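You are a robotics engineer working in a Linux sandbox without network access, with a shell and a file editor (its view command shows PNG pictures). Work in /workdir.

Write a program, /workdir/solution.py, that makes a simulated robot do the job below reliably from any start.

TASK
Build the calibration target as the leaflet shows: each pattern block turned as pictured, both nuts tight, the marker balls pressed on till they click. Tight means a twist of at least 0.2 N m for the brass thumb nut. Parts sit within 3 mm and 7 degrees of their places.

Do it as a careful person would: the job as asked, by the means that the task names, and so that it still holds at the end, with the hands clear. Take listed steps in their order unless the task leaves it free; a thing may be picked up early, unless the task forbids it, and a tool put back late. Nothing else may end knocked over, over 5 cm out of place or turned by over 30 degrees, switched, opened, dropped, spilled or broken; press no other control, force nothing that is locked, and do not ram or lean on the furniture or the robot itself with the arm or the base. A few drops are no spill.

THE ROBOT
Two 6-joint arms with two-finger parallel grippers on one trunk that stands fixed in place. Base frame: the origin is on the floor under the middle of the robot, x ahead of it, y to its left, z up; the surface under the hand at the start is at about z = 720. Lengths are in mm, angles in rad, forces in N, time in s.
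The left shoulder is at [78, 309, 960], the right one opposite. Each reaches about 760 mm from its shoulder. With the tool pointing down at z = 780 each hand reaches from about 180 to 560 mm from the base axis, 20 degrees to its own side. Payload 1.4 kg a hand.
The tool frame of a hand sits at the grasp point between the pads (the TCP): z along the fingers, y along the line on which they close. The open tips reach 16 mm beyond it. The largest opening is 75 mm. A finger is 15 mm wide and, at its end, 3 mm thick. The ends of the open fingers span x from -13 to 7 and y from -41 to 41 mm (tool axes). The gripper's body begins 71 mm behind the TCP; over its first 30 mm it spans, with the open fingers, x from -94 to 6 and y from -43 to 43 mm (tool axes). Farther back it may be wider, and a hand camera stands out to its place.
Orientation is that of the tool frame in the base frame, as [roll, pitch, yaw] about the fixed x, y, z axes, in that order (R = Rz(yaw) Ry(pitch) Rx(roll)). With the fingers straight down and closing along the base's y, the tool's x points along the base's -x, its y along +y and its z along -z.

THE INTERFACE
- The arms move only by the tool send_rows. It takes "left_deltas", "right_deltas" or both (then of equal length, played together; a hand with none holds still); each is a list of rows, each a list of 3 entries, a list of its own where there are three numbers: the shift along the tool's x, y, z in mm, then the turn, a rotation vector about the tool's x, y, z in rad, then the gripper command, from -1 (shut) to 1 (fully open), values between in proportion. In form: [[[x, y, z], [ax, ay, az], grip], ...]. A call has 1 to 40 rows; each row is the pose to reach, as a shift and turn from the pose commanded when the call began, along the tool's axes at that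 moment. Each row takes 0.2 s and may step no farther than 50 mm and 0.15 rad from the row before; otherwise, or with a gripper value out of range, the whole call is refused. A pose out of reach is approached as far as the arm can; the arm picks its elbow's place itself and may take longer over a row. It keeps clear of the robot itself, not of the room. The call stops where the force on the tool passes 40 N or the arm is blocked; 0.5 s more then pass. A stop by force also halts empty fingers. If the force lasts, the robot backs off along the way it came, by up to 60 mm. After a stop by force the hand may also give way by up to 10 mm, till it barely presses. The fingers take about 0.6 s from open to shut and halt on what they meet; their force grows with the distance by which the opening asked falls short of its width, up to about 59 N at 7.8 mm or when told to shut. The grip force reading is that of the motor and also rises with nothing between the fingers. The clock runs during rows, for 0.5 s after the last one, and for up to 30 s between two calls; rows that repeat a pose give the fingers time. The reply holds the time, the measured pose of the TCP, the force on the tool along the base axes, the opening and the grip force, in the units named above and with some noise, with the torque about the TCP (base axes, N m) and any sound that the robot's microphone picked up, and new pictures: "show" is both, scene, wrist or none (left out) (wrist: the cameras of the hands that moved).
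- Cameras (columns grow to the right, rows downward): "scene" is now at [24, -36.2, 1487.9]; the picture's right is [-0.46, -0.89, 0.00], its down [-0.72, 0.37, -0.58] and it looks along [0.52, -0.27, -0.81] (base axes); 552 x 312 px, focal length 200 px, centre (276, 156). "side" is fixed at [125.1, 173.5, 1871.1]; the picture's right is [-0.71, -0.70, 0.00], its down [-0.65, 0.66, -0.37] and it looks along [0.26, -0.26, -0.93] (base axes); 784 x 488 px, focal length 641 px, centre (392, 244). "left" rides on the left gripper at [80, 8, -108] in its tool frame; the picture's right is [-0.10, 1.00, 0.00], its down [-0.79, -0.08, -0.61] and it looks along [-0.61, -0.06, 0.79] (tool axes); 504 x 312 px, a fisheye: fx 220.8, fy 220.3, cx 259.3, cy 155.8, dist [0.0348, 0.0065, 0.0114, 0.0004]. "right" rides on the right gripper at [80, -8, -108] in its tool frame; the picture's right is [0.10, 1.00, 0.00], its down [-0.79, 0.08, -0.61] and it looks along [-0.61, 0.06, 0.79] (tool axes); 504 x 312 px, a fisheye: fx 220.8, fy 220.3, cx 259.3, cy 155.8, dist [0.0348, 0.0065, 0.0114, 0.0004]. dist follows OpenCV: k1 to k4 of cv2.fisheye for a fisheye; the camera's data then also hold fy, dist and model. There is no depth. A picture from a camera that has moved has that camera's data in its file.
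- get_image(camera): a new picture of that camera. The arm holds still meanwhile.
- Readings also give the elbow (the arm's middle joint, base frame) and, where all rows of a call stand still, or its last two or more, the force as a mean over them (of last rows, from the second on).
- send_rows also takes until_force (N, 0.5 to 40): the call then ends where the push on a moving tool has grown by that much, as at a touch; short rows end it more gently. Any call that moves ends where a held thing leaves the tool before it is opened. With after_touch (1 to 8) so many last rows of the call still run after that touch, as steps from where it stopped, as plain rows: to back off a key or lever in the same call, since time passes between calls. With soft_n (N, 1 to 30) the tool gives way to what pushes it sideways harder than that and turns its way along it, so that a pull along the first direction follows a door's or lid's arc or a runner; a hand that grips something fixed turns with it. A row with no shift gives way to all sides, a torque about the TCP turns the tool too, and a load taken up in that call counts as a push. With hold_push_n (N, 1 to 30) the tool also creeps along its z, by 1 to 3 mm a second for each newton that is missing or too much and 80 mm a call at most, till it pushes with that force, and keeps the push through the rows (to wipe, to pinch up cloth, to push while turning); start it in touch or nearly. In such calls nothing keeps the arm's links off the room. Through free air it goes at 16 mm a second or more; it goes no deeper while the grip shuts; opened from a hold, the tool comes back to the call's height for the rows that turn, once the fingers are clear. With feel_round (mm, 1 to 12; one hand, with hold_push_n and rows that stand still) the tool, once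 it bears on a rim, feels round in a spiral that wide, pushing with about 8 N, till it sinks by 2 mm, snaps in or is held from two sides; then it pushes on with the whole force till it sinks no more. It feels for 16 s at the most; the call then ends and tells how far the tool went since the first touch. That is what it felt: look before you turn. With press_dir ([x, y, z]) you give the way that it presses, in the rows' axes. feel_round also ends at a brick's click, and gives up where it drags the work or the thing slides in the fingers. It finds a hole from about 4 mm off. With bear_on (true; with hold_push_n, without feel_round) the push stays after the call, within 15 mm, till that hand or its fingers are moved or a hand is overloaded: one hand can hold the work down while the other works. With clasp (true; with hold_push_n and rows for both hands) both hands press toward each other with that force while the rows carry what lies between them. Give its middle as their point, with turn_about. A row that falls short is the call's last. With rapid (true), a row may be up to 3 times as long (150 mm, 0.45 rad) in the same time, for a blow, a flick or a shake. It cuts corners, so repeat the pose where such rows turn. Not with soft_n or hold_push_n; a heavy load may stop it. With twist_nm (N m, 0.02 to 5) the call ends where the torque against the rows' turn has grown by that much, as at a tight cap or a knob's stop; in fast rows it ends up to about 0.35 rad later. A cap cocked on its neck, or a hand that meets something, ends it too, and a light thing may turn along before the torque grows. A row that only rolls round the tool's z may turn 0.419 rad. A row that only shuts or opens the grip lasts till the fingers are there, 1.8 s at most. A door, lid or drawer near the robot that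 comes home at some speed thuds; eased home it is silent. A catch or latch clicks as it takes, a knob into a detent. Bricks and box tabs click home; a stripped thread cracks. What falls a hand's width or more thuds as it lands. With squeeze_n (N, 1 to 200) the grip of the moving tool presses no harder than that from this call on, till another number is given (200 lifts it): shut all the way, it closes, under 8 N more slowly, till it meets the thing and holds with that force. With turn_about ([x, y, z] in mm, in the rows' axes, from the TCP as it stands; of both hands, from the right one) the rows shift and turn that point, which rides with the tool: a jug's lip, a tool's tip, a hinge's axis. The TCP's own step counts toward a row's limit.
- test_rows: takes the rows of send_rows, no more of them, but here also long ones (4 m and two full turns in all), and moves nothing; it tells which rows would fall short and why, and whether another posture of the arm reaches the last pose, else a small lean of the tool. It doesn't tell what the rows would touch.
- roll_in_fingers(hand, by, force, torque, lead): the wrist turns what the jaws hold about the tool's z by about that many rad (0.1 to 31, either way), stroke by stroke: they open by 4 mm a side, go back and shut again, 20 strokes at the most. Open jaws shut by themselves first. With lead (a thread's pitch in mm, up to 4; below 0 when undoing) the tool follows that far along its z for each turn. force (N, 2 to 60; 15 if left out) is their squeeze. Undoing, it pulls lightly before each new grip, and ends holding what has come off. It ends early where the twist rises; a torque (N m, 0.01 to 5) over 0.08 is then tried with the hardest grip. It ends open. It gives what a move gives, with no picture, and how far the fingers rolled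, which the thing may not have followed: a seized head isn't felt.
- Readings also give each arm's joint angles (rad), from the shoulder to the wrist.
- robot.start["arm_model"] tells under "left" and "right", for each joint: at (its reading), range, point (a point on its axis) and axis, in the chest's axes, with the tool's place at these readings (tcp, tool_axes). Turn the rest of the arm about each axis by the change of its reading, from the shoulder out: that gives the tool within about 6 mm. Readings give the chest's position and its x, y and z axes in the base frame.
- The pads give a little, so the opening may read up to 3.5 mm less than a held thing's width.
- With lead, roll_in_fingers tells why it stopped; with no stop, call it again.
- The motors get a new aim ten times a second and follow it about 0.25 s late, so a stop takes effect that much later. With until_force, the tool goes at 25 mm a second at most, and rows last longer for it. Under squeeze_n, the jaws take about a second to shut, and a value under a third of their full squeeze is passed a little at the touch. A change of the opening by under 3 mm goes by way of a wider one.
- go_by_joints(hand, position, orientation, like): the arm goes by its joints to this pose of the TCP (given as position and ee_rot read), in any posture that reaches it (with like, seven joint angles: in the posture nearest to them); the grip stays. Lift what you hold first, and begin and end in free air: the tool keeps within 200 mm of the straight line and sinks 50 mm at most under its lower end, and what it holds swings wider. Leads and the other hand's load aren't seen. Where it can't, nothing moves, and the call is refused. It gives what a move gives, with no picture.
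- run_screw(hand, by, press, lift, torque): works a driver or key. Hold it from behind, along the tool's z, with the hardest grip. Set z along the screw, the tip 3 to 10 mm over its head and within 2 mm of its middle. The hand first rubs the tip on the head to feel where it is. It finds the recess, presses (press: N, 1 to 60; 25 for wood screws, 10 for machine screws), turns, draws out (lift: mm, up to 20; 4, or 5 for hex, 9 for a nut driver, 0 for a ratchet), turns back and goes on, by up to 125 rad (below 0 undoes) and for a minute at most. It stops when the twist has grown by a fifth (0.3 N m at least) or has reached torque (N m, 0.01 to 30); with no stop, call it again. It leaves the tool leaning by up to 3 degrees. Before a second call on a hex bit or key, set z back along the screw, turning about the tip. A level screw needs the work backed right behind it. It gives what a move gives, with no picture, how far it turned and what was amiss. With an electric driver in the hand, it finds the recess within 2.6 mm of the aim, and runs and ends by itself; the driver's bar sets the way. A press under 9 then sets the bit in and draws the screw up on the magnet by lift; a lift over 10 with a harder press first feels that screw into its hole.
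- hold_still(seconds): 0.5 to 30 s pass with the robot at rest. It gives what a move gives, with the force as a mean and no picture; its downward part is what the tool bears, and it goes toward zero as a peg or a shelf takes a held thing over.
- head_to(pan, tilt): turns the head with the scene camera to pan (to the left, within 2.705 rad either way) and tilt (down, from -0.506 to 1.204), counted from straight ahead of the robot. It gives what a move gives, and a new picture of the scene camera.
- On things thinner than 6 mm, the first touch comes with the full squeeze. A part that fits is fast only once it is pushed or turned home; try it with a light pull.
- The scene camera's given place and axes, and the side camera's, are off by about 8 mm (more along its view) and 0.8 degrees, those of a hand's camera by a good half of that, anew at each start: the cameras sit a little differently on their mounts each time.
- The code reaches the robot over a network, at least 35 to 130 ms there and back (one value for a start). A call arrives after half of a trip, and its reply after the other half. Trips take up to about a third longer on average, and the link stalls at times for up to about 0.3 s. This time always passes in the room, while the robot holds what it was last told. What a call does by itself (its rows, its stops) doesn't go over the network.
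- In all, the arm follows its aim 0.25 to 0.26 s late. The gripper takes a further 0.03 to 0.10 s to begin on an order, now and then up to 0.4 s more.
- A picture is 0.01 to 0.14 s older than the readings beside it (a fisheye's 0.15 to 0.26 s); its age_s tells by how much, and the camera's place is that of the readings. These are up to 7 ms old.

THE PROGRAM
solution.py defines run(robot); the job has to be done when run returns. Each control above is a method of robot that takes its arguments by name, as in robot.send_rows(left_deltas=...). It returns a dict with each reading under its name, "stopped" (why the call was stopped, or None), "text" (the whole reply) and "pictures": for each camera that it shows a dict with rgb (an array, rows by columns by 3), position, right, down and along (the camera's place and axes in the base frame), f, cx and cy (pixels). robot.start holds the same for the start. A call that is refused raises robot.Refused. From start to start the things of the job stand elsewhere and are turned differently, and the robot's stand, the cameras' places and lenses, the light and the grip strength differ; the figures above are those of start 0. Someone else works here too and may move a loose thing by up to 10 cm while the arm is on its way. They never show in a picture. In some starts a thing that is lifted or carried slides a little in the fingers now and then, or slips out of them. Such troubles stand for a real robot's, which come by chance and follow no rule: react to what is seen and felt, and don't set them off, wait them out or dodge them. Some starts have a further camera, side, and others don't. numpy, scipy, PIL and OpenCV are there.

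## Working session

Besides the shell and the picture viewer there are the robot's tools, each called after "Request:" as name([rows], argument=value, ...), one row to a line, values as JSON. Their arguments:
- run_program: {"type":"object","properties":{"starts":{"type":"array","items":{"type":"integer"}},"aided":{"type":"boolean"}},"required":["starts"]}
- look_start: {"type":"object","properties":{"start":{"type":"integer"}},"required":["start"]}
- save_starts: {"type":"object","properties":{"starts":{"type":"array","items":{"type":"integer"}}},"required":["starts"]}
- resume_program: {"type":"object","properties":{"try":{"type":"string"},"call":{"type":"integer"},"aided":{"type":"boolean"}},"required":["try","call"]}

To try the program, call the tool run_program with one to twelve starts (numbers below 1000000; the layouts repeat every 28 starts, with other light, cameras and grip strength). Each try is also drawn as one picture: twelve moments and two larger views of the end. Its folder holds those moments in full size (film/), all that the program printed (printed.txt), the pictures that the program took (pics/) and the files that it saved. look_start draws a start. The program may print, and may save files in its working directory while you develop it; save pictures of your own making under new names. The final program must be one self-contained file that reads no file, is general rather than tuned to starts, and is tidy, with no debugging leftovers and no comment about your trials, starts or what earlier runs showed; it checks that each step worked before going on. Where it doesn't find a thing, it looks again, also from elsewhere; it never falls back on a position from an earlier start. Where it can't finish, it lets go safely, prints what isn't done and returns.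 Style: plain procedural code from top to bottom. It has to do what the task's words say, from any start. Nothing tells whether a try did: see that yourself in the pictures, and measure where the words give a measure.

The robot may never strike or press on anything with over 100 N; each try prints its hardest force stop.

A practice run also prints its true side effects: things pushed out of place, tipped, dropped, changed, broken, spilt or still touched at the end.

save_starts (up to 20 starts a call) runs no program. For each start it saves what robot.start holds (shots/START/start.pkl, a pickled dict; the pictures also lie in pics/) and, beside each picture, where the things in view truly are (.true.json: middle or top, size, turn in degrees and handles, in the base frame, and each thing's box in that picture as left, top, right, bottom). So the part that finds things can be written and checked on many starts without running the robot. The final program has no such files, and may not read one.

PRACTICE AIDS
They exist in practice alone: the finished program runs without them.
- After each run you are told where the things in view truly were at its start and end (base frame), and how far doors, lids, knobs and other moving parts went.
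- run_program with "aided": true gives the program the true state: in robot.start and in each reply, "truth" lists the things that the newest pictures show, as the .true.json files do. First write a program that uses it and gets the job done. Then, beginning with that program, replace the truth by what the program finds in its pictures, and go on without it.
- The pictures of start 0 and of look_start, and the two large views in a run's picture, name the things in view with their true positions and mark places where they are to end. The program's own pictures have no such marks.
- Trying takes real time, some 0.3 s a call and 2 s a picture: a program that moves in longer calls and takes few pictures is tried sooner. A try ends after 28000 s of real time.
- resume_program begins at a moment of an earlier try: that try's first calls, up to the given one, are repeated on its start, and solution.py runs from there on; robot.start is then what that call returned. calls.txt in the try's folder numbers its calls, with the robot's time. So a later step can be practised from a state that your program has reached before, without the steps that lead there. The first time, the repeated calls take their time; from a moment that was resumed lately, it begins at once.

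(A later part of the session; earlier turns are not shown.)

```bash
cd /workdir && ls src dev && wc -l src/*.py && cat mk.sh && cat dev/xb.py && cat dev/ed.py
```

```text
dev:
ba.py
baf.py
check.py
d.sh
drops.py
dry.py
dry2.py
e.sh
e1.py
ed.py
exp_base.py
fails.py
hv.py
ins.py
kin.py
kin0.py
lay.py
lib.py
m0.py
mo.py
ov.py
plot.py
rec.sh
replay.py
s.sh
st.py
surv.py
t.py
t2.py
t3.py
t4.py
vis.py
vw.py
x1.py
x10.py
x11.py
x12.py
x13.py
x14.py
x15.py
x16.py
x17.py
x18.py
x19.py
x2.py
x3.py
x4.py
x5.py
x6.py
x7.py
x8.py
x9.py
xb.py
xb_old.py
xg.py
xr.py
xs.py

src:
a_geo.py
b_shapes.py
c_kit.py
d_vis.py
e_arm.py
f_see.py
g_find.py
g_g_fallen.py
h_plan.py
i_survey.py
j_do.py
   166 src/a_geo.py
   121 src/b_shapes.py
    95 src/c_kit.py
   152 src/d_vis.py
   161 src/e_arm.py
   119 src/f_see.py
   108 src/g_find.py
   143 src/g_g_fallen.py
   400 src/h_plan.py
   165 src/i_survey.py
   557 src/j_do.py
  2187 total
#!/bin/bash
cat /workdir/src/[a-z]_*.py /workdir/dev/xb.py "$@" > /workdir/solution.py
python3 /workdir/dev/check.py
# ---- experiment harness (not part of the final program)
import pickle, time, os, sys
np.set_printoptions(precision=1, suppress=True, linewidth=200)
cv2.setNumThreads(1)
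CAP = 1500
class Logged:
    def __init__(s, robot):
        s.robot = robot; s.start = robot.start; s.Refused = robot.Refused; s.file = open('log.pkl', 'wb'); s.n = -1
        s.keep('start', {}, robot.start)
    def keep(s, name, kw, r):
        s.n += 1
        lean = {**r, 'pictures': {c: {k: v for k, v in p.items() if k != 'rgb'} for c, p in (r.get('pictures') or {}).items()}}
        pickle.dump(dict(name=name, tag='', kw=kw, r=lean, state=snapshot() if s.n else None), s.file); s.file.flush()
    def __getattr__(s, name):
        def f(**kw):
            if s.n > CAP: raise SystemExit
            r = getattr(s.robot, name)(**kw)
            s.keep(name, kw, r)
            if r.get('truth'): job.truth = r['truth']
            extra = [l for l in r['text'].split('\n') if l and not l.startswith(('clock', 'left_', 'right_', 'chest', 'head pan', 'right joints allow', 'left joints allow', 'stops so far'))]
            if extra and name != 'get_image': dbg('!!', ' | '.join(extra)[:300])
            return r
        return f
def snapshot():
    who = lambda on: None if on is None else getattr(on, 'name', None) or [t is on for t in job.things].index(True)
    return dict(errors=job.errors, doubt=job.doubt, mounts={h: a.mount for h, a in job.arms.items()}, span=getattr(job, 'kit_span', None), leaflet=[T for T, _ in job.keep_off[1:]],
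                things=[(t.kind, t.colour, who(t.on), t.local, {k: v for k, v in vars(t).items() if k in ('gripped', 'spin', 'upright', 'last')}) for t in job.things])
def dbg(*a):
    with open('dbg.txt', 'a') as f: print('#%d' % (job.robot.n + getattr(job, 'ncalls', 0)), *a, file=f)
def show(T):
    v = untwist(T); return np.r_[v[:3], np.degrees(v[3:])].round(1)
_run = run
def run(robot):
    try: _run(Logged(robot))
    except SystemExit: print('gave up')
    dbg('END', job.reply['clock'], 'cpu', round(time.process_time()), show(place_of(job.plate)))
"""tiny helper: rep(file, old, new)"""
import glob
def rep(f, old, new):
    f = glob.glob(f'/workdir/src/{f}_*.py')[0] if len(f) == 1 else '/workdir/' + f
    s = open(f).read()
    assert s.count(old) == 1, (f, s.count(old), old[:60])
    open(f, 'w').write(s.replace(old, new))
def fn(f, name, new):
    """replace a whole top-level function"""
    import re
    f = glob.glob(f'/workdir/src/{f}_*.py')[0]
    s = open(f).read()
    m = re.search(r'^def %s\(.*?(?=\n\n\n|\n*\Z)' % name, s, re.S | re.M)
    assert m, name
    rest = s[m.end():] if new.strip() else s[m.end():].lstrip('\n')
    open(f, 'w').write(s[:m.start()] + new.strip('\n') + rest)
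```

```bash
cd /workdir && cat src/j_do.py | head -420
```

```text
# ---------------------------------------------------------------- keeping track

def look_round(arm, free=True):
    """A view, with the plate and rack placed as it shows them. Only a hand that touches nothing is calibrated on."""
    view = look(arm)
    view.lacks = []
    for thing in (job.rack, job.plate):
        if norm((place_of(thing) - arm.local)[:3, 3]) < 330:
            loosen(thing, 0.3, 0.002)
            if see_landmark(view, thing, free) is False and not see_landmark(view, thing, free, slack=12):
                view.lacks.append(thing.kind)
    return view


def rely_on(view, thing):
    """Makes sure that the plate or rack is where the view was expected to show it."""
    if thing.kind in view.lacks:
        job.astray.append(thing)
        raise Setback(f"the {thing.kind} doesn't show where it was")


LOOK_ALIKES = {"block": [pose(rz(k * np.pi / 2)) for k in (1, 2, 3)], "bar": [shift(Y * 20), shift(-Y * 20)]}


def see_waiting(view, thing):
    """Checks that a part is still where it was, and gives its pose as the view shows it."""
    T = place_of(thing)
    if thing.on is not None:
        fit = see_part(view, thing, T, SEATED)
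        if not fit.good:
            rely_on(view, thing.on)
        if fit.gone:
            lose(thing, False)
            raise Setback(f"the {thing.kind} doesn't show where it was")
        return fit.pose if fit.good else T
    fit = see_part(view, thing, resting(thing, T), STANDING)
    if not fit.good:
        lose(thing, True)
        if thing.upright:
            search([view], thing, square(T, 230))
        raise Setback(f"the {thing.colour} {thing.kind} has moved")
    rivals = [see_part(view, thing, fit.pose @ change, SEATED) for change in LOOK_ALIKES.get(thing.kind, [])]
    put(thing, max([fit] + [rival for rival in rivals if rival.share > fit.share + 0.05], key=lambda fit: fit.share).pose)
    return thing.local


def see_neighbours(view, T):
    """Places the loose parts round a place as a view shows them; tells whether they all are about where they were."""
    moves = [0]
    for thing in loose_parts():
        was = thing.local
        if norm((was - T)[:2, 3]) < 200:
            fit = see_part(view, thing, resting(thing, was), STANDING)
            if fit.good and fit.share > 0.8:
                put(thing, resting(thing, fit.pose))
            elif fit.gone:
                search([view], thing, square(was, 140))
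            moves.append(norm((thing.local - was)[:2, 3]))
    return max(moves) < 20


def holds(arm, thing):
    width = KINDS[thing.kind].width
    return (width - 4.5 if thing.upright else 0.52 * width) < arm.gap < width + 4


def see_load(arm, free=True):
    """Looks at the held part, which may have slid or swung in the fingers."""
    thing = arm.load
    must(holds(arm, thing), f"the {thing.kind} has slipped out")
    view = look_round(arm, free)
    prior, pads = arm.local @ thing.gripped, pads_of(arm)
    fit = see_part(view, thing, prior, HELD, pads)
    if free and fit.share < 0.85:
        swung = [pads @ pose(ry(a)) @ inv(pads) @ prior for a in (0, -0.12, 0.12, -0.24, 0.24)]
        slid = max((see_part(view, thing, T, SLID, pads) for T in swung), key=lambda fit: fit.count * fit.share)
        if slid.share > max(fit.share + 0.15, 0.6) and slid.count > fit.count + 8:
            dbg('SLID %.2f/%d %.2f/%d' % (fit.share, fit.count, slid.share, slid.count), show(inv(pads) @ slid.pose @ inv(prior) @ pads))
            fit, thing.gripped = slid, inv(arm.local) @ slid.pose
    put(thing, fit.pose if fit.good else prior, arm)
    return view


def sits(view, seat, thing):
    """Whether the view shows a part upright in a seat."""
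    T = place_of(seat) @ shift(Z * KINDS[seat.kind].rest)
    fit = see_part(view, thing, T, RESTING)
    local = inv(T) @ fit.pose
    dbg('sits', '%.2f/%d' % (fit.share, fit.count), show(local))
    return fit.good and fit.share > 0.77 and norm(local[:2, 3]) < 2 and -5 < local[2, 3] < 2 and lean_of(local) < 0.06 \
        and (seat.kind != "level" or marks_show(view, thing, fit.pose) > 0)


# ---------------------------------------------------------------- picking up and putting down

def home_in(arm, goal, aim):
    """Brings the open hand down to a grip, and anew while it is off; aim tells from a view where the tool should be."""
    bias = np.zeros(3)
    for slack in (0.8, 1.0, 1.2, 1.4, 1.6):
        come_down(arm, shift(bias) @ goal)
        miss = (aim(look_round(arm, False)) - arm.local)[:3, 3]
        dbg('grip miss', rz(-heading_of(goal)) @ miss)
        if all(np.abs(rz(-heading_of(goal)) @ miss) < slack * np.array([2.8, 3.5, 2.2])):
            return
        bias = np.clip(bias + 0.6 * miss, -5, 5)
    raise Setback("the hand doesn't get to its place")


def pads_of(arm):
    """A level frame between the pads, its y along the line on which they close."""
    return pose(rz(heading_of(arm.local)), apply(arm.local, Z * 10))


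def see_between_fingers(view, thing, sizes):
    fit = see_part(view, thing, place_of(thing), sizes, pads_of(view.arm))
    return fit.pose if fit.good else place_of(thing)


def pick_up(thing, way):
    arm, grip = way.arm, way.grip
    tool = place_of(thing) @ grip
    over = max(top_of(thing) - tool[2, 3], 0) + 30
    arm.opening = KINDS[thing.kind].width + way.play
    travel(arm, shift(Z * (over + 35)) @ tool)
    view = look_round(arm)
    T = see_waiting(view, thing)
    must(see_neighbours(view, T), "a part has moved")
    glide(arm, shift(Z * over) @ T @ grip, 5)
    home_in(arm, see_waiting(look_round(arm), thing) @ grip, lambda view: see_between_fingers(view, thing, SEATED) @ grip)
    set_fingers(arm, 0, squeeze_n=200)
    must(holds(arm, thing), f"the grip missed the {thing.kind}")
    view = look_round(arm, False)
    centred = shift(-arm.local[:3, 1] * (inv(arm.local) @ place_of(thing) @ grip)[1, 3]) @ place_of(thing)
    put(thing, centred, arm)
    put(thing, see_between_fingers(view, thing, GRIPPED), arm)
    arm.load, thing.gripped, job.sounds = thing, thing.local, ""
    dbg('gripped', arm.gap, show(thing.local @ grip))
    glide(arm, shift(Z * 20) @ arm.local, 3, rest=0)


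def top_of(thing):
    return apply(place_of(thing), corners_of(thing.shapes))[:, 2].max()


def let_go(arm):
    """Opens the fingers a little and lifts them off the part."""
    thing, T = arm.load, place_of(arm.load)
    ease(arm)
    set_fingers(arm, KINDS[thing.kind].width + 8)
    put(thing, T, job.plate if gap_to(swept(*[settled(place_of(job.plate))] * 2), thing) < 0 else None)
    arm.load = None
    glide(arm, shift(Z * (top_of(thing) + 35 - arm.local[2, 3])) @ arm.local, 5)


def set_down(arm, T):
    thing = arm.load
    travel(arm, shift(Z * 40) @ T @ inv(thing.local))
    must(see_neighbours(see_load(arm), T), "a part has moved")
    follow(arm, line(arm, arm.local, shift(-Z * 3) @ T @ inv(thing.local), 3))
    let_go(arm)
    fit = see_part(look_round(arm), thing, resting(thing, place_of(thing)), STANDING)
    put(thing, fit.pose)
    if fit.share < 0.7 or not thing.upright or lean_of(T) > 0.3:
        lose(thing, False)


ASTRAY = 7.0


def see_miss(arm, seat, free):
    """How the held part stands to a seat: the level way that it lacks, how far its ends are turned off, its height."""
    see_load(arm, free)
    goal, lever = place_of(seat) @ arm.load.spin, KINDS[seat.kind].lever
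    local = inv(goal) @ place_of(arm.load)
    dbg('  at', show(inv(place_of(seat)) @ place_of(arm.load) @ inv(arm.load.spin)), np.round(job.reply[arm.name + '_wrist_force']), job.sounds)
    return Record(way=-goal[:3, :2] @ local[:2, 3], skew=max(abs(yaw_of(local)) * lever - 0.4, 0),
                  height=local[2, 3] + lever * abs(local[2, 1]))


def press_home(arm, seat, miss):
    """Pushes a part that has entered its seat down till it can only drop home."""
    kind = KINDS[seat.kind]
    for _ in range(4):
        if miss.height < kind.rest + 1.5 or norm(miss.way) > ASTRAY:
            break
        nudge(arm, -Z * (miss.height - kind.rest + 3))
        miss = see_miss(arm, seat, False)
    return miss.height < (kind.rim + kind.rest) / 2 and norm(miss.way) < ASTRAY


def snap_on(arm, seat, miss):
    """Presses a ball that is on its pin straight down, harder and harder, till it clicks."""
    for _ in range(7):
        if clicked():
            return True
        if norm(miss.way) > ASTRAY:
            break
        nudge(arm, 0.5 * miss.way - Z * max(miss.height, 0), 1.8)
        miss = see_miss(arm, seat, False)
    ease(arm)
    return clicked()


def over_rim(arm, seat, up):
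    """The tool's pose with the held part so far above the rim of its seat."""
    return shift(Z * (KINDS[seat.kind].rim + up)) @ place_of(seat) @ arm.load.spin @ inv(arm.load.local)


def line_up(arm, seat, aside):
    """Holds the part just over its seat, so far aside. Sticking joints don't make small moves sideways,
    so the hand comes down anew until it is near enough."""
    kind, bias = KINDS[seat.kind], rz(heading_of(arm.local)) @ X
    for hops in range(12):
        come_down(arm, shift(bias + aside) @ over_rim(arm, seat, 4))
        miss = see_miss(arm, seat, True)
        if norm(miss.way + aside) + miss.skew < kind.catch + 0.15 * hops:
            return miss
        bias += 0.4 * (miss.way + aside + Z * np.clip(kind.rim + 3.5 - miss.height, -3, 3))
    raise Setback(f"the {seat.kind} doesn't line up")


def plunge(arm, seat, miss):
    """Lowers a part that is lined up. If it lands on the rim, tells how it stands there."""
    rim = KINDS[seat.kind].rim
    for beyond in (4.5, 3, 3):
        nudge(arm, -Z * (max(miss.height - rim, 0) + beyond))
        miss = see_miss(arm, seat, False)
        if miss.height < rim - 3 or clicked():
            return None if (snap_on if seat.kind == "ball" else press_home)(arm, seat, miss) else miss
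    return miss


def insert(arm, seat):
    """Puts the held part into a seat; tells whether it went in. The part may truly lie a little off where it is seen,
    mostly along the line of sight: each landing on the rim rules out some of these errors."""
    travel(arm, over_rim(arm, seat, 32))
    rely_on(see_load(arm), job.plate)
    errors = np.array(list(product(np.linspace(-5, 5, 41), np.linspace(-2, 2, 17), [0])))
    odds = np.exp(-norm(errors / [1.2, 0.4, 1]))
    errors = errors @ rz(heading_of(arm.local)).T
    for _ in range(8):
        aim = line_up(arm, seat, -errors[odds.argmax()])
        landing = plunge(arm, seat, aim)
        if landing is None:
            return True
        for tried in (aim, landing):
            odds *= 1 - 0.65 * np.exp(-(norm(errors - tried.way) / KINDS[seat.kind].catch) ** 2)
        dbg('RETRY', seat.kind, -errors[odds.argmax()])
        low = arm.local
        glide(arm, shift(Z * (over_rim(arm, seat, 7) - low)[2, 3]) @ low, 4, rest=1)
        if clicked():
            glide(arm, low, 2)
            return True
    return False


def put_aside(arm):
    """Sets the held part down on a free spot, as it lies in the fingers now: upright if that can be done."""
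    thing, around, alike = arm.load, surroundings(arm.load), KINDS[arm.load.kind].alike
    for lies in ways_to_lie(thing) + [[laid(thing, place_of(thing)[:3, :3])]]:
        poses = [spot.local @ pose(rz(2 * np.pi * k / alike))
                 for spot in islice(free_spots(thing, [arm.name], lies), 60) for k in range(alike)]
        costs = [effort(arm, T @ inv(thing.local), thing, T, around, [16])[0] for T in poses]
        if min(costs, default=np.inf) < np.inf:
            return set_down(arm, poses[np.argmin(costs)])
    raise Setback(f"no place to put the {thing.kind} down")


def take(thing, move):
    """Begins a planned move."""
    tool = place_of(thing) @ move.pick.grip; dbg('MOVE', thing.kind, thing.colour, move.pick.arm.name, round(move.cost, 2), 'tilt', round(np.degrees(np.arctan2(-tool[2, 0], -tool[2, 2]))), show(place_of(thing))[[0, 1, 5]], '->', show(place_of(move.goal))[[0, 1, 2]], 'clock', job.reply['clock'], 'cpu', round(time.process_time()))
    thing.goal, thing.spin = move.goal, move.drop.grip @ inv(move.pick.grip)
    pick_up(thing, move.pick)


def overturned(thing):
    return thing.kind == "bar" and thing.local is not None and lean_of(place_of(thing)) > 0.7


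def turn_over(thing):
    """Passes the overturned bar from one hand to the other, which then holds it right side up."""
    plan = plan_handover(thing)
    if plan.cost == np.inf:
        lose(thing, False)
        raise Setback(f"no way to turn the {thing.kind} over")
    giver, taker, thing.goal = plan.pick.arm, plan.arm, None
    dbg('HANDOVER', giver.name, plan.cost, show(plan.place), joints_for(giver, plan.place @ plan.pick.grip), joints_for(taker, plan.place @ plan.grip))
    pick_up(thing, plan.pick)
    travel(giver, plan.place @ plan.pick.grip @ DRAWN_BACK)
    taker.opening, taker.parked = 48.0, False
    must(follow(taker, route(taker, plan.place @ plan.grip @ DRAWN_BACK)), f"the {taker.name} arm was stopped")
    glide(giver, plan.place @ plan.pick.grip)
    for back in (40, 16, 0):
        fit = see_part(look(taker), thing, place_of(thing), HELD_OUT)
        follow(taker, line(taker, taker.local, fit.pose @ plan.grip @ shift(-Z * back), 4))
    set_fingers(taker, 0, squeeze_n=200)
    taken = holds(taker, thing)
    free = giver if taken else taker
    set_fingers(free, 48)
    if taken:
        giver.load, taker.load, thing.upright = None, thing, True
        put(thing, see_part(look(taker), thing, taker.local @ inv(plan.grip), SLID, taker.local).pose, taker)
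        thing.gripped = thing.local
    glide(free, free.local @ DRAWN_BACK, 5)
    must(taken, f"the {thing.kind} wasn't taken over")


def deliver(arm):
    """Takes the held part to where it was bound, or puts it aside if it doesn't go there."""
    thing, goal = arm.load, arm.load.goal
    if goal is None:
        put_aside(arm)
    elif goal.on is None:
        thing.goal = None
        set_down(arm, goal.local @ thing.spin)
    elif insert(arm, goal):
        let_go(arm)
        if not (clicked() if thing.kind == "ball" else sits(look_round(arm), goal, thing)):
            lose(thing, False)
            raise Setback(f"the {thing.kind} doesn't sit right")
        put(thing, place_of(goal), job.plate)
        goal.filled = goal.part is thing
    else:
        thing.goal = None
        raise Setback(f"the {thing.kind} doesn't go in")


def back_off(arm):
    """Frees a hand after a setback and lifts it, with what it still holds."""
    if arm.load and not holds(arm, arm.load):
        lose(arm.load, False)
        arm.load = None
    if not arm.load and arm.opening == 0:
        set_fingers(arm, arm.gap + 10)
    if not arm.parked:
        follow(arm, climb(arm, arm.local, 0, np.clip(900 - arm.local[2, 3], 5, 60)))


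def persist(step, *arguments):
    """Repeats a step until it says that it is done."""
    job.mishaps = []
    for _ in range(30):
        try:
            while job.astray:
                regain(job.astray[-1])
                job.astray.pop()
            for arm in job.arms.values():
                if arm.load:
                    deliver(arm)
            if step(*arguments):
                return
        except Setback as why:
            print("setback:", why)
            dbg('SETBACK', why)
            for arm in job.arms.values():
                back_off(arm)
            job.mishaps.append(job.bound)
            if len(job.mishaps) == PATIENCE:
                break
    raise Setback("too many setbacks")


PATIENCE = 8


# ---------------------------------------------------------------- the leaflet's steps

def pulled(arm, T, force):
    """The pose to command so that the soft arm, at T, pulls with a force."""
    q = joints_for(arm, T)
    return forward(arm.name, q + give(arm, q, force))


def rake(thing, plan):
    """Draws a part over the table to where it can be gripped."""
    arm, turned = plan.arm, place_of(thing)[:3, :3]
    arm.opening = 50.0
    dbg('RAKE', thing.kind, arm.name, plan.cost, show(place_of(thing)), plan.way, joints_for(arm, place_of(thing) @ plan.grip))
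    travel(arm, shift(Z * 50) @ place_of(thing) @ plan.grip)
    for up in (22, 8):
        tool = pose(turned, see_waiting(look_round(arm), thing)[:3, 3]) @ plan.grip
        dbg('rake at', show(inv(tool) @ arm.local))
        glide(arm, shift(Z * up) @ tool, 4)
    before, n = place_of(thing), int(norm(plan.way) / 4)
    force = plan.way / norm(plan.way) - 2.5 * Z
    send(arm, [pulled(arm, tool, force * share) for share in eased(8)] + [pulled(arm, tool, force)] * 2)
    dbg('rake on', (arm.local - tool)[:3, 3], look(arm) and 0)
    send(arm, [pulled(arm, shift(plan.way * share) @ tool, force) for share in [*eased(n), 1, 1]])
    dbg('rake end', (arm.local - tool)[:3, 3], look(arm) and 0)
    ease(arm)
    put(thing, shift(plan.way) @ before)
    glide(arm, shift(Z * 60) @ arm.local, 5)
    lose(thing, True)
    if thing.upright and search([look_round(arm)], thing, square(before, 160)):
        must(norm((place_of(thing) - before)[:2, 3]) > 15, f"the {thing.kind} didn't come along")


def pull_plate(now, goal):
    """Slides the plate toward the goal by the rib between two pockets."""
    way, around, options = (goal - now)[:3, 3], surroundings(job.plate), []
    dbg('PULL', show(now), show(goal))
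    for arm, y, tilt in product(job.arms.values(), (-23, 23), (0.2, 0.3, 0.45, 0.6, 0.72)):
        grip = tool_pose([-62, y, DECK + 1.5], 0, tilt) @ shift([-6, 0, -17])
        lever = abs(np.cross([-62, y, 0], way)[2]) / norm(way)
        cost = sum(strain(arm, T @ grip) + crowding(around, T @ grip, 32) for T in (now, goal))
        options.append((cost + 8 * (tilt - 0.3) ** 2 + lever / 100, arm, grip))
    cost, arm, grip = min(options, key=lambda option: option[0])
    must(cost < np.inf, "no way to grip the plate")
    arm.opening = 32.0
    travel(arm, shift(Z * 55) @ now @ grip)
    view = look_round(arm)
    rely_on(view, job.plate)
    must(see_neighbours(view, goal), "a part has moved")
    glide(arm, shift(Z * 24) @ place_of(job.plate) @ grip, 4)
    rely_on(look_round(arm), job.plate)
    home_in(arm, place_of(job.plate) @ grip, lambda _: place_of(job.plate) @ grip)
    set_fingers(arm, 0, squeeze_n=200)
    dbg('rib', arm.gap, show(inv(place_of(job.plate) @ grip) @ arm.local))
```

```bash
cd /workdir && sed -n 420,560p src/j_do.py
```

```text
    dbg('rib', arm.gap, show(inv(place_of(job.plate) @ grip) @ arm.local))
    must(9 < arm.gap < 15, "the grip missed the plate's rib")
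    start, force = arm.local, 12 * way / norm(way)
    path = [shift(way * share) @ start for share in np.linspace(0, 1, int(norm(way) / 5) + 2)]
    path = path[:1] * 4 + [T for T in path if apply(pulled(arm, T, force), HAND_CLOUD)[:, 0].min() > 172]
    shares = [0.25, 0.5, 0.75] + [1] * (len(path) + 1) + [0.75, 0.5, 0.25, 0]
    send(arm, [pulled(arm, T, force * share) for T, share in zip(path + path[-1:] * 8, shares)])
    job.pulls += 1
    note_landmark(job.plate, arm.local @ inv(start) @ now, 8, 0.06)
    ease(arm)
    set_fingers(arm, 32)
    glide(arm, shift(Z * 80) @ arm.local)
    rely_on(look_round(arm), job.plate)


def place_plate(goal):
    """Brings the plate within easy reach, having cleared its way."""
    now = settled(place_of(job.plate))
    if norm((goal - now)[:3, 3]) < 14 + 9 * job.pulls:
        return True
    for seat in job.seats:
        thing = seat.part
        if thing.local is None and thing.last is not None:
            find_again(seat)
        if overturned(thing):
            turn_over(thing)
            return False
        if any(thing is other for other in in_the_way(now, goal)):
            around = surroundings(thing)
            there = grips(thing, goal @ seat.local, surroundings(*job.things), seating=True)
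            move = plan_detour(thing, grips(thing, place_of(thing), around), there, around, [swept(now, goal, 14)])
            if move.cost < np.inf:
                take(thing, move)
                return False
    pull_plate(now, goal)
    return False


def seat_part(seat):
    thing = seat.part
    if not seat.filled and thing.local is None:
        find_again(seat)
    if seat.filled:
        return True
    if overturned(thing):
        turn_over(thing)
        return False
    T, move = place_of(thing), plan_move(thing, seat)
    far = thing.upright and T[2, 3] < TABLE + 6 and min(reach_of(hand, T) for hand in SIDE) > 480
    low = thing.on is None and top_of(thing) < TABLE + 45
    raking = plan_rake(thing) if low and (move.cost == np.inf or far and move.pick.cost > 1.4) else IMPOSSIBLE
    if raking.cost < (np.inf if move.cost == np.inf else -0.5):
        rake(thing, raking)
    elif move.cost < np.inf:
        take(thing, move)
    else:
        lose(thing, True)
        raise Setback(f"no way to grip the {seat.kind}")
    return False


def twist_on(arm):
    return job.reply[arm.name + "_torque"][2]


def turn_hand(arm, seat, headings, heights, pace):
    n = int(max(abs(headings[1] - headings[0]) / pace, abs(heights[1] - heights[0]) / 2.5)) + 2
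    return [joints_for(arm, nut_grip(seat, *step)) for step in np.linspace(*zip(headings, heights), n)]


def tighten(seat):
    """Runs a nut down with a light grip, stroke by stroke, and tries after each whether a hard grip meets resistance."""
    arm, first, last = widest_stroke(seat)
    must(first - last > 1.0, "no room to turn the nut")
    arm.opening, heading, idle, twists = 42.0, first, [], [0]
    travel(arm, nut_grip(seat, first, 45))
    rely_on(look_round(arm), job.plate)
    glide(arm, nut_grip(seat, first, 18), 4)
    for _ in range(int(70 / (first - last - 0.4))):
        view = look_round(arm)
        rely_on(view, job.plate)
        fit = see_part(view, seat.part, place_of(seat) @ shift(Z * 2), RESTING)
        height = (inv(place_of(seat)) @ fit.pose)[2, 3]
        dbg('nut height', round(height, 1))
        if max(twists) > 0.33 and height < 1.3:
            glide(arm, shift(Z * 35) @ arm.local, 5)
            return True
        back = turn_hand(arm, seat, (heading, first), (18, 18), 0.135) + turn_hand(arm, seat, (first, first), (18, 7), 1)
        must(follow(arm, back), "the hand was stopped")
        set_fingers(arm, 0, squeeze_n=22)
        must(holds(arm, seat.part), "the grip missed the nut")
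        heading = last + 0.5
        must(follow(arm, turn_hand(arm, seat, (first, heading), (5, 5), 0.12)), "the hand was stopped")
        idle.append(twist_on(arm))
        set_fingers(arm, 0, squeeze_n=200)
        twists = []
        for turn in (0.15, 0.07, 0.07, 0.07, 0.07, 0.07):
            follow(arm, turn_hand(arm, seat, (heading, heading - turn), (5, 5), 0.05))
            heading -= turn
            twists.append(twist_on(arm) - min(np.median(idle), 0.1))
            if not 0.12 < twists[-1] < 0.42:
                break
        dbg('stroke', idle[-1], np.round(twists, 2).tolist(), arm.gap, show(inv(nut_grip(seat, heading, 5)) @ arm.local))
        ease(arm)
        set_fingers(arm, 42)
    seat.filled = False
    lose(seat.part, False)
    raise Setback("the nut doesn't get tight")


def fit_part(seat):
    return seat_part(seat) and (seat.kind != "nut" or tighten(seat))


def build():
    """Goes through the leaflet."""
    find_kit()
    job.seats = leaflet_steps()
    persist(place_plate, work_place(job.seats))
    for seat in job.seats:
        persist(fit_part, seat)
        seat.done = True


def run(robot):
    set_up(robot)
    try:
        build()
    except (Setback, robot.Refused) as why:
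        print("stopped:", why)
        print("not done:", ", ".join(f"{seat.colour} {seat.kind}" for seat in job.seats if not seat.done) or "everything")
    for arm in job.arms.values():
        try:
            if arm.load:
                put_aside(arm)
        except (Setback, robot.Refused) as why:
            print("while letting go:", why)
        park(arm)
```

```bash
cd /workdir && cat src/h_plan.py
```

```text
# ---------------------------------------------------------------- keeping clear

GRID_CORNER, GRID_SIZE = np.array([100, -750]), np.array([850, 1500])


def relief(bodies, margin):
    """Heights of the bodies on a 1 mm grid, each body widened by the margin."""
    heights = np.full(GRID_SIZE, TABLE, np.float32)
    hulls = [apply(T, part.centre + part.corners) for T, shapes in bodies + job.keep_off for part in shapes]
    for corners in sorted(hulls, key=lambda corners: corners[:, 2].max()):
        outline = cv2.convexHull((corners[:, :2] - GRID_CORNER).round().astype(np.int32)[:, ::-1].copy())
        cv2.fillConvexPoly(heights, outline, corners[:, 2].max())
        cv2.polylines(heights, [outline], True, corners[:, 2].max(), 2 * margin)
    return heights


def clearances(heights, P):
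    cells = np.clip((P[..., :2] - GRID_CORNER).round().astype(int), 0, GRID_SIZE - 1)
    return P[..., 2] - heights[cells[..., 0], cells[..., 1]]


def headroom(heights, T, points):
    """How far the points of a body at T are above a relief at the least."""
    return clearances(heights, apply(T, points)).min()


def cloud(shapes, step):
    """The shapes' corners, and points about a step apart on the lines between them."""
    points = [part.centre + np.linspace(a, b, int(norm(b - a) / step) + 2)
              for part in shapes for a, b in combinations(part.corners, 2)]
    points = np.concatenate(points)
    return np.r_[corners_of(shapes), points[np.unique((points / step).round(), axis=0, return_index=True)[1]]]


FINGER_CLOUD, HAND_CLOUD, WRIST_CLOUD = cloud(FINGERS[1], 9), cloud(HAND, 22), cloud(WRIST_ROOM, 25)


def finger_cloud(opening):
    finger = FINGER_CLOUD + Y * opening / 2
    return np.r_[finger, finger * [1, -1, 1]]


def eased(n):
    return (1 - np.cos(np.pi * np.arange(1, n + 1) / n)) / 2


def climb(arm, T, start, end):
    """Postures for a straight move between two heights above T."""
    n = int(abs(end - start) / 9) + 2 if abs(end - start) > 1 else 0
    return [reachable_joints(arm, shift(Z * (start + (end - start) * s)) @ T) for s in eased(n)]


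def route(arm, goal):
    """Postures that lead up, across and down to the goal, as low as the things in between allow."""
    start, heights = arm.local, np.maximum(relief(bodies_but(arm.load), 18), TABLE + 14)
    points = np.r_[finger_cloud(max(arm.gap, arm.opening)), HAND_CLOUD]
    if arm.load:
        points = np.r_[points, apply(arm.load.local, cloud(arm.load.shapes, 12))]
    for level in np.arange(min(start[2, 3], goal[2, 3], 1000), 1001, 8):
        up, down = max(level - start[2, 3], 0), max(level - goal[2, 3], 0)
        A, B = shift(Z * up) @ start, shift(Z * down) @ goal
        a, b = reachable_joints(arm, A), reachable_joints(arm, B)
        n = int(max(norm((B - A)[:3, 3]) / 24, np.abs(b - a).max() / 0.08)) + 3
        across = [a + (b - a) * s for s in eased(n)]
        if all(headroom(heights, true_pose(arm.name, q, job.errors), points) > 16 for q in [a] + across):
            break
    return climb(arm, start, 0, up) + across + climb(arm, goal, down, 0)


def travel(arm, goal):
    for other in job.arms.values():
        if other is not arm:
            park(other)
    arm.parked, job.bound = False, goal
    must(follow(arm, route(arm, goal), rest=4), f"the {arm.name} arm was stopped")


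def lookout(arm, reach, height, inward, turn, tilt):
    """A tool pose given from the arm's shoulder; angles count toward the other arm."""
    s = -SIDE[arm.name]
    return tool_pose(shoulder(arm.name) + rz(s * inward) @ [reach, 0, height - 960], s * (inward + turn), tilt)


def park(arm):
    if not arm.parked:
        arm.parked = follow(arm, route(arm, lookout(arm, 255, 950, -0.1, 0.3, 0.1)))


# ---------------------------------------------------------------- choosing grips

TILT_STEP = np.pi / 22
IMPOSSIBLE = Record(cost=np.inf)
FOR_SEATING, FOR_MOVING, FOR_FALLEN = range(3)


def grip_points(kind, colour):
    """Where a part may be held: a frame on it, how far beyond the TCP that lies, a surcharge, and the hold's grade."""
    point = Z * KINDS[kind].grip
    if kind == "post":
        heights = sorted({max(SHAFT[colour] - 45, point[2]), SHAFT[colour] - 12})
        points = [(shift(Z * z), 10, 0.002 * z, FOR_SEATING) for z in heights] + [(shift(Z * heights[0]), 16, 1.5, FOR_SEATING)]
        return points + [(shift(Z * z), 10, 1.5, FOR_FALLEN) for z in (10, 26)]
    points = [(shift(point), 10, 0.0, FOR_SEATING), (shift(point), 13, 1.0, FOR_SEATING)]
    if kind == "bar":
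        points += [(shift(point + X * x), 10, 0.7, FOR_SEATING) for x in (-40, 40)]
        points += [(pose(rx(cant), point + Z), 10, 0.2, FOR_MOVING) for cant in (-0.25, 0.25)]
        points += [(pose(rx(k * np.pi / 2), [x, 0, 7]) @ shift(Z * (6.5 if k % 2 else 4)), 10 + shy, shy / 4 + 0.1, FOR_FALLEN)
                   for k, x, shy in product((1, 2, 3), (-75, -52, 52, 75), (0, 5))]
    elif kind == "ball":
        points += [(pose(rx(cant), point), 10, 2.0, FOR_FALLEN) for cant in (-0.6, -0.3, 0.3, 0.6)]
    else:
        points += [(shift(2 * part_shapes(kind, colour)[0].centre - point - Z), 10, 1.5, FOR_FALLEN)]
    return points


@cache
def holds_on(kind, colour, purpose):
    """Every hold on a part: a key that like holds share, a surcharge, and the tool's pose in the part's frame."""
    sides, alike, holds = KINDS[kind].sides, KINDS[kind].alike, []
    for n, ((frame, depth, surcharge, grade), step) in enumerate(product(grip_points(kind, colour), range(44))):
        grip = frame @ tool_pose([0, 0, 0], 0, step * TILT_STEP) @ shift(-Z * depth)
        holds += [((n, side % (sides // alike)), surcharge, pose(rz(np.pi / 2 + 2 * np.pi * side / sides)) @ grip)
                  for side in range(sides) if grade <= purpose]
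    keys, surcharges, poses = zip(*holds)
    return keys, np.array(surcharges), np.array(poses)


def strain(arm, T):
    """A cost that grows toward the joints' ends and toward a straight elbow."""
    q = joints_for(arm, T)
    room, bend = min((q - JOINT_LOW).min(), (JOINT_HIGH - q).min()), q[2] - FOREARM_BEND
    return 0.004 / room ** 2 + 0.15 / bend ** 3 if room > 0.055 and bend > 0.3 and abs(q[4]) < 1.25 else np.inf


def surroundings(*left_out):
    return {margin: relief(bodies_but(*left_out), margin) for margin in (2, 7, 15)}


def crowding(around, T, opening):
    """A cost for the hand being near other things."""
    fingers = finger_cloud(opening)
    if headroom(around[2], T, fingers) < 0.5 or headroom(around[7], T, HAND_CLOUD) < 4:
        return np.inf
    if T[2, 0] > 0.3 and headroom(around[15], shift(apply(T, -WRIST_TO_TOOL)), WRIST_CLOUD) < 0:
        return np.inf
    return 0.25 * (headroom(around[7], T, fingers) < 0.5) + 0.25 * (headroom(around[15], T, HAND_CLOUD) < 14)


def effort(arm, tool, thing, T, around, plays):
    """The cost of holding a thing that is at T, and the play by which the jaws then open.
    It is higher near the poses at which the present step has gone wrong."""
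    kind, cost = KINDS[thing.kind], strain(arm, tool)
    if cost == np.inf:
        return cost, 0
    cost, play = min((cost + crowding(around, tool, kind.width + play) + 0.08 * (plays[0] - play), play) for play in plays)
    if cost == np.inf or room_to_move(joints_for(arm, shift(Z * 35) @ tool)) < 0.01:
        return np.inf, 0
    sight = np.linspace((tool @ arm.mount)[:3, 3], T[:3, 3] + Z * (kind.rim + 4), 30)[:-6]
    cost += 0.5 * (headroom(around[2], np.eye(4), sight) < 0)
    for other in job.mishaps:
        cost += 0.6 * np.exp(-norm((tool - other)[:2, 3] / 40) ** 2 - 8 * np.sum((tool - other)[:3, :3] ** 2))
    return cost, play


def grips(thing, T, around, seating=False):
    """The ways to hold a thing that is at T: the cheapest one for each arm and key."""
    purpose = FOR_SEATING if seating else FOR_MOVING if thing.upright else FOR_FALLEN
    keys, surcharges, poses = holds_on(thing.kind, thing.colour, purpose)
    tools, ways, plays = T @ poses, {}, [8] if seating else [16, 9]
    tilt, cant = np.arctan2(-tools[:, 2, 0], -tools[:, 2, 2]), tools[:, 2, 1]
    for arm in job.arms.values():
        askew = wrap(heading_of(tools.transpose(1, 2, 0)) - bearing(arm.name, T[:3, 3]))
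        costs = surcharges + (tilt - 0.25) ** 2 + 0.04 * askew ** 2 + 10 * cant ** 2
        if seating and KINDS[thing.kind].catch < 1.5:
            costs += 12 * np.maximum(tilt - 0.45, 0) ** 2
        usable = np.flatnonzero((np.abs(askew) < 2.2) & (np.abs(cant) < (0.3 if thing.upright else 0.55)) & (tilt > -0.8) & (tilt < 1.05))
        for k in usable[np.argsort(costs[usable])]:
            best = ways.get((arm.name, keys[k]), IMPOSSIBLE).cost
            if costs[k] < best:
                cost, play = effort(arm, tools[k], thing, T, around, plays)
                if costs[k] + cost < best:
                    ways[arm.name, keys[k]] = Record(cost=costs[k] + cost, arm=arm, grip=poses[k], play=play)
    return ways


def best_move(here, there, care):
    """The cheapest hold that works at both ends; care is the weight of the second end."""
    moves = [Record(cost=0.6 * here[key].cost + care * there[key].cost, pick=here[key], drop=there[key])
             for key in here if key in there]
    return min(moves, key=lambda move: move.cost, default=IMPOSSIBLE)


def laid(thing, R):
    """A part's pose, so turned, on a spot of the table."""
    return pose(R, -np.r_[R[:2] @ thing.shapes[0].centre, (corners_of(thing.shapes) @ R[2]).min()])


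def ways_to_lie(thing):
    """A part's poses on a spot of the table, in up to three groups: upright, on its side, upside down."""
    sides = [ry(-1.38 if thing.kind == "ball" else -np.pi / 2) @ rz(k * np.pi / 2) for k in range(4 if thing.kind == "block" else 1)]
    groups = [[np.eye(3)], sides, [ry(np.pi)]][:{"bar": 1, "post": 2, "ball": 2}.get(thing.kind, 3)]
    return [[laid(thing, R) for R in group] for group in groups]


def free_spots(thing, hands, lies, reserved=()):
    """Places with room round them on the part of the table that the kit covers, the handiest first."""
    spots = np.array(list(product(range(260, 600, 25), np.arange(*job.kit_span, 25), [TABLE])))
    awkward = sum(np.abs(norm((spots - shoulder(hand))[:, :2]) - 380) for hand in hands)
    spots = spots[np.argsort(norm(spots - place_of(thing)[:3, 3]) + 3 * awkward)]
    yaws = np.arange(0, 2 * np.pi / (KINDS[thing.kind].alike if abs(lies[0][2, 2]) > 0.5 else 1) - 0.01, np.pi / 6)
    for margin in (26, 12) if thing.upright else (70, 45, 26, 12):
        heights = relief(bodies_but(thing) + list(reserved), margin)
        for (x, y, _), yaw, lie in product(spots, yaws, lies):
            T = on_table(x, y, yaw) @ lie
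            if all(250 < reach_of(hand, T) < 540 for hand in hands) \
                    and headroom(heights, T, thing.footprint) > -0.5 and on_known_table(apply(T, thing.footprint)):
                yield Record(on=None, local=T)


def on_known_table(P):
    return P[:, 0].min() > 230 and job.kit_span[0] < P[:, 1].min() and P[:, 1].max() < job.kit_span[1]


def stations(thing, hands, lies, reserved):
    """Some places where a part may wait: empty sockets for an upright post, else spots on the table."""
    upright = lean_of(lies[0]) < 0.3
    if thing.kind == "post" and upright:
        return [seat for seat in job.seats if seat.kind == "post" and not seat.filled]
    teams = [[hand] for hand in SIDE if hand in hands] + [list(SIDE)]
    count = 144 // KINDS[thing.kind].sides if upright else 48
    return [spot for team in teams for spot in islice(free_spots(thing, team, lies, reserved), count)]


def plan_detour(thing, here, there, around, reserved=()):
    """A move to a place from which the thing's seat is reached well. A part that can't be stood up at once
    is laid so that the next move can bring it nearer to upright."""
    best = IMPOSSIBLE
    for lies in ways_to_lie(thing) if here else []:
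        onward = {}
        for goal in stations(thing, {hand for hand, _ in here}, lies, reserved):
            ways = grips(thing, place_of(goal), around)
            move, rest = best_move(here, ways, 0.6), min(best_move(ways, there, 1.5).cost, 100)
            cost = move.cost + rest + norm((place_of(goal) - place_of(thing))[:3, 3]) / 2000
            if cost < best.cost:
                best = Record(cost=cost, pick=move.pick, drop=move.drop, goal=goal)
            for key, way in ways.items():
                onward[key] = Record(cost=min(way.cost + rest, onward.get(key, IMPOSSIBLE).cost))
        if best.cost < (np.inf if thing.upright else 3.5):
            break
        there = onward
    return best


def plan_move(thing, seat):
    """The move that takes a thing to its seat, or else to a place where it can be gripped anew."""
    around = surroundings(thing)
    here, there = grips(thing, place_of(thing), around), grips(thing, place_of(seat), around, seating=True)
    if not thing.upright and thing.kind != "post":
        return plan_detour(thing, here, there, around)
    move = Record(**vars(best_move(here, there, 1.5)), goal=seat)
    if here and there and move.cost > 0.6 * cheapest(here) + 1.5 * cheapest(there) + 0.7:
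        detour = plan_detour(thing, here, there, around)
        if detour.cost + 0.4 < move.cost:
            return detour
    return move


def cheapest(ways):
    return min((way.cost for way in ways.values()), default=np.inf)


DRAWN_BACK = shift(-Z * 80)


def plan_handover(thing):
    """How one hand can pick up the overturned bar and hold it out so that the other takes it from its top side."""
    around, best, hand = surroundings(thing), IMPOSSIBLE, np.r_[finger_cloud(48), HAND_CLOUD]
    ways = sorted(grips(thing, place_of(thing), around).values(), key=lambda way: way.cost)
    for way, heading, tilt in product(ways, (-np.pi / 2, np.pi / 2), (0.2, 0.5)):
        taker = next(arm for arm in job.arms.values() if arm is not way.arm)
        grip = tool_pose(Z * KINDS[thing.kind].grip, heading, tilt) @ shift(-Z * 10)
        apart = norm(apply(way.grip, hand)[:, None] - apply(grip, hand)).min() if way.cost < best.cost else 0
        if apart < 18:
            continue
        facing = Rotation.align_vectors([SIDE[taker.name] * Y], [(way.grip - grip)[:3, 2]])[0].as_matrix()
        for x, swing, roll in product((340, 420), (-0.3, 0, 0.3), np.arange(0, 6.2, 0.3)):
            T = pose(rz(swing) @ ry(roll) @ facing, [x, 0, 920])
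            cost = way.cost + 10 / apart
            for (arm, held), back in product(((way.arm, way.grip), (taker, grip)), (DRAWN_BACK, np.eye(4))):
                if cost < best.cost:
                    cost += strain(arm, T @ held @ back) + crowding(around, T @ held @ back, 48)
            if cost < best.cost:
                best = Record(cost=cost, pick=way, arm=taker, grip=grip, place=T)
    return best


def plan_rake(thing):
    """How a hand that lies on its side can draw a far part nearer, with its lower fingertip on the part's far edge."""
    T, around, best = place_of(thing), surroundings(thing), IMPOSSIBLE
    corners = apply(T, corners_of(thing.shapes))
    middle, top = (corners.min(0) + corners.max(0)) / 2, corners[:, 2].max()
    walls = ConvexHull(corners[:, :2] - middle[:2]).equations
    for arm, turn in product(job.arms.values(), np.linspace(-0.75, 0.75, 11)):
        heading = bearing(arm.name, middle) + turn
        out = rz(heading) @ X
        extent = 1 / (walls[:, :2] @ out[:2] / -walls[:, 2]).max()
        lane = [headroom(around[2 if far < 40 else 7], shift(-out * far) @ T, thing.footprint) > -4
                and middle[0] - out[0] * far > 260 for far in range(10, 121, 10)]
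        way = -out * 10 * (lane + [False]).index(False)
        for side, tilt, overlap in product((-1, 1), (0.9, 1.0, 1.1, 1.2), (12, 6, 0)) if norm(way) >= 30 else []:
            tool = tool_pose([*(middle + out * (extent + overlap))[:2], top], heading, tilt) \
                @ pose(rz(side * np.pi / 2)) @ shift([0, side * 27.5, -16])
            cost = sum(strain(arm, P) + crowding(around, P, 50) for P in (tool, shift(way) @ tool))
            cost += extent / 10 + tilt + turn ** 2 - overlap / 8 - norm(way) / 30
            if cost < best.cost:
                best = Record(cost=cost, arm=arm, grip=inv(T) @ tool, way=way)
    return best


# ---------------------------------------------------------------- choosing where to work

def swept(A, B, margin=0):
    """The ground that the plate covers on its way from A to B, as a body."""
    corners = corners_of(job.plate.shapes[:1])
    corners += np.sign(corners) * [margin, margin, 0]
    return np.eye(4), [solid("plate", np.r_[apply(A, corners), apply(B, corners)])]


def loose_parts():
    return [t for t in job.things if t.kind in KINDS and t.on is None and t.local is not None]


def gap_to(body, thing):
    """Roughly, the distance over the table between a convex body and a thing."""
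    part = body[1][0]
    walls = part.planes[np.abs(part.planes[:, 2]) < 0.1]
    P = apply(inv(body[0]) @ place_of(thing), thing.footprint) - part.centre
    return (P @ walls[:, :3].T + walls[:, 3]).max(1).min()


def in_the_way(A, B):
    """The loose parts that the plate would meet or crowd on its way from A to B."""
    way, end = swept(A, B), swept(B, B)
    return [part for part in loose_parts() if gap_to(way, part) < 12 or gap_to(end, part) < 24]


def reach_of(hand, T):
    return norm((T[:3, 3] - shoulder(hand))[:2])


def share_out(seats, plate_pose):
    """Gives each seat a part so that one arm reaches both as easily as can be; returns the cost."""
    parts = [t for t in job.things if t.kind in KINDS]
    costs = np.full((len(seats), len(parts)), 1e6)
    for (i, seat), (j, part) in product(enumerate(seats), enumerate(parts)):
        if (seat.kind, seat.colour) == (part.kind, part.colour):
            ends = [plate_pose @ seat.local] + ([place_of(part)] if part.local is not None else [])
            costs[i, j] = min(sum(np.exp((reach_of(hand, T) - 620) / 45) for T in ends) for hand in SIDE)
    rows, columns = linear_sum_assignment(costs)
    for i, j in zip(rows, columns):
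        seats[i].part = parts[j]
    return costs[rows, columns].sum()


def work_place(seats):
    """Where the plate should lie so that the arms reach all seats and can turn the nuts from straight above."""
    now, options = settled(place_of(job.plate)), []
    for x, y in product(range(425, 500, 15), range(-180, 181, 15)):
        T = on_table(x, y, yaw_of(now))
        cost = sum(np.exp((min(reach_of(hand, T @ shift([*stud, 0])) for hand in SIDE) - 435) / 15) for stud in STUDS)
        if cost < 20:
            way = swept(now, T)
            cost += share_out(seats, T) + 0.7 * len(in_the_way(now, T))
            cost += 0.5 * max(min(gap_to(swept(now, now), job.rack), 20) - gap_to(way, job.rack), 0)
            cost += 0.04 * max(50 - gap_to(swept(T, T), job.rack), 0) + 0.004 * norm((T - now)[:3, 3])
            options.append((cost, T))
    T = min(options, key=lambda option: option[0])[1]
    share_out(seats, T)
    return T


def widest_stroke(seat):
    """The arm that can turn a nut farthest in one go, and the headings from which and to which it turns."""
    around, best = surroundings(seat.part), (None, 0, 0)
    for arm in job.arms.values():
        first = None
        for heading in bearing(arm.name, place_of(seat)[:3, 3]) + np.arange(1.8, -1.81, -0.1):
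            T = nut_grip(seat, heading, 5)
            free = room_to_move(joints_for(arm, T)) > 0.08 and crowding(around, T, 42) == 0
            first = (heading if first is None else first) if free else None
            if free and first - heading > best[1] - best[2]:
                best = arm, first, heading
    return best


def nut_grip(seat, heading, height):
    """The upright tool with its fingertips so high above the nut's seat."""
    return tool_pose(place_of(seat)[:3, 3] + Z * height, heading, 0) @ shift([1.5, 0, -17])
```

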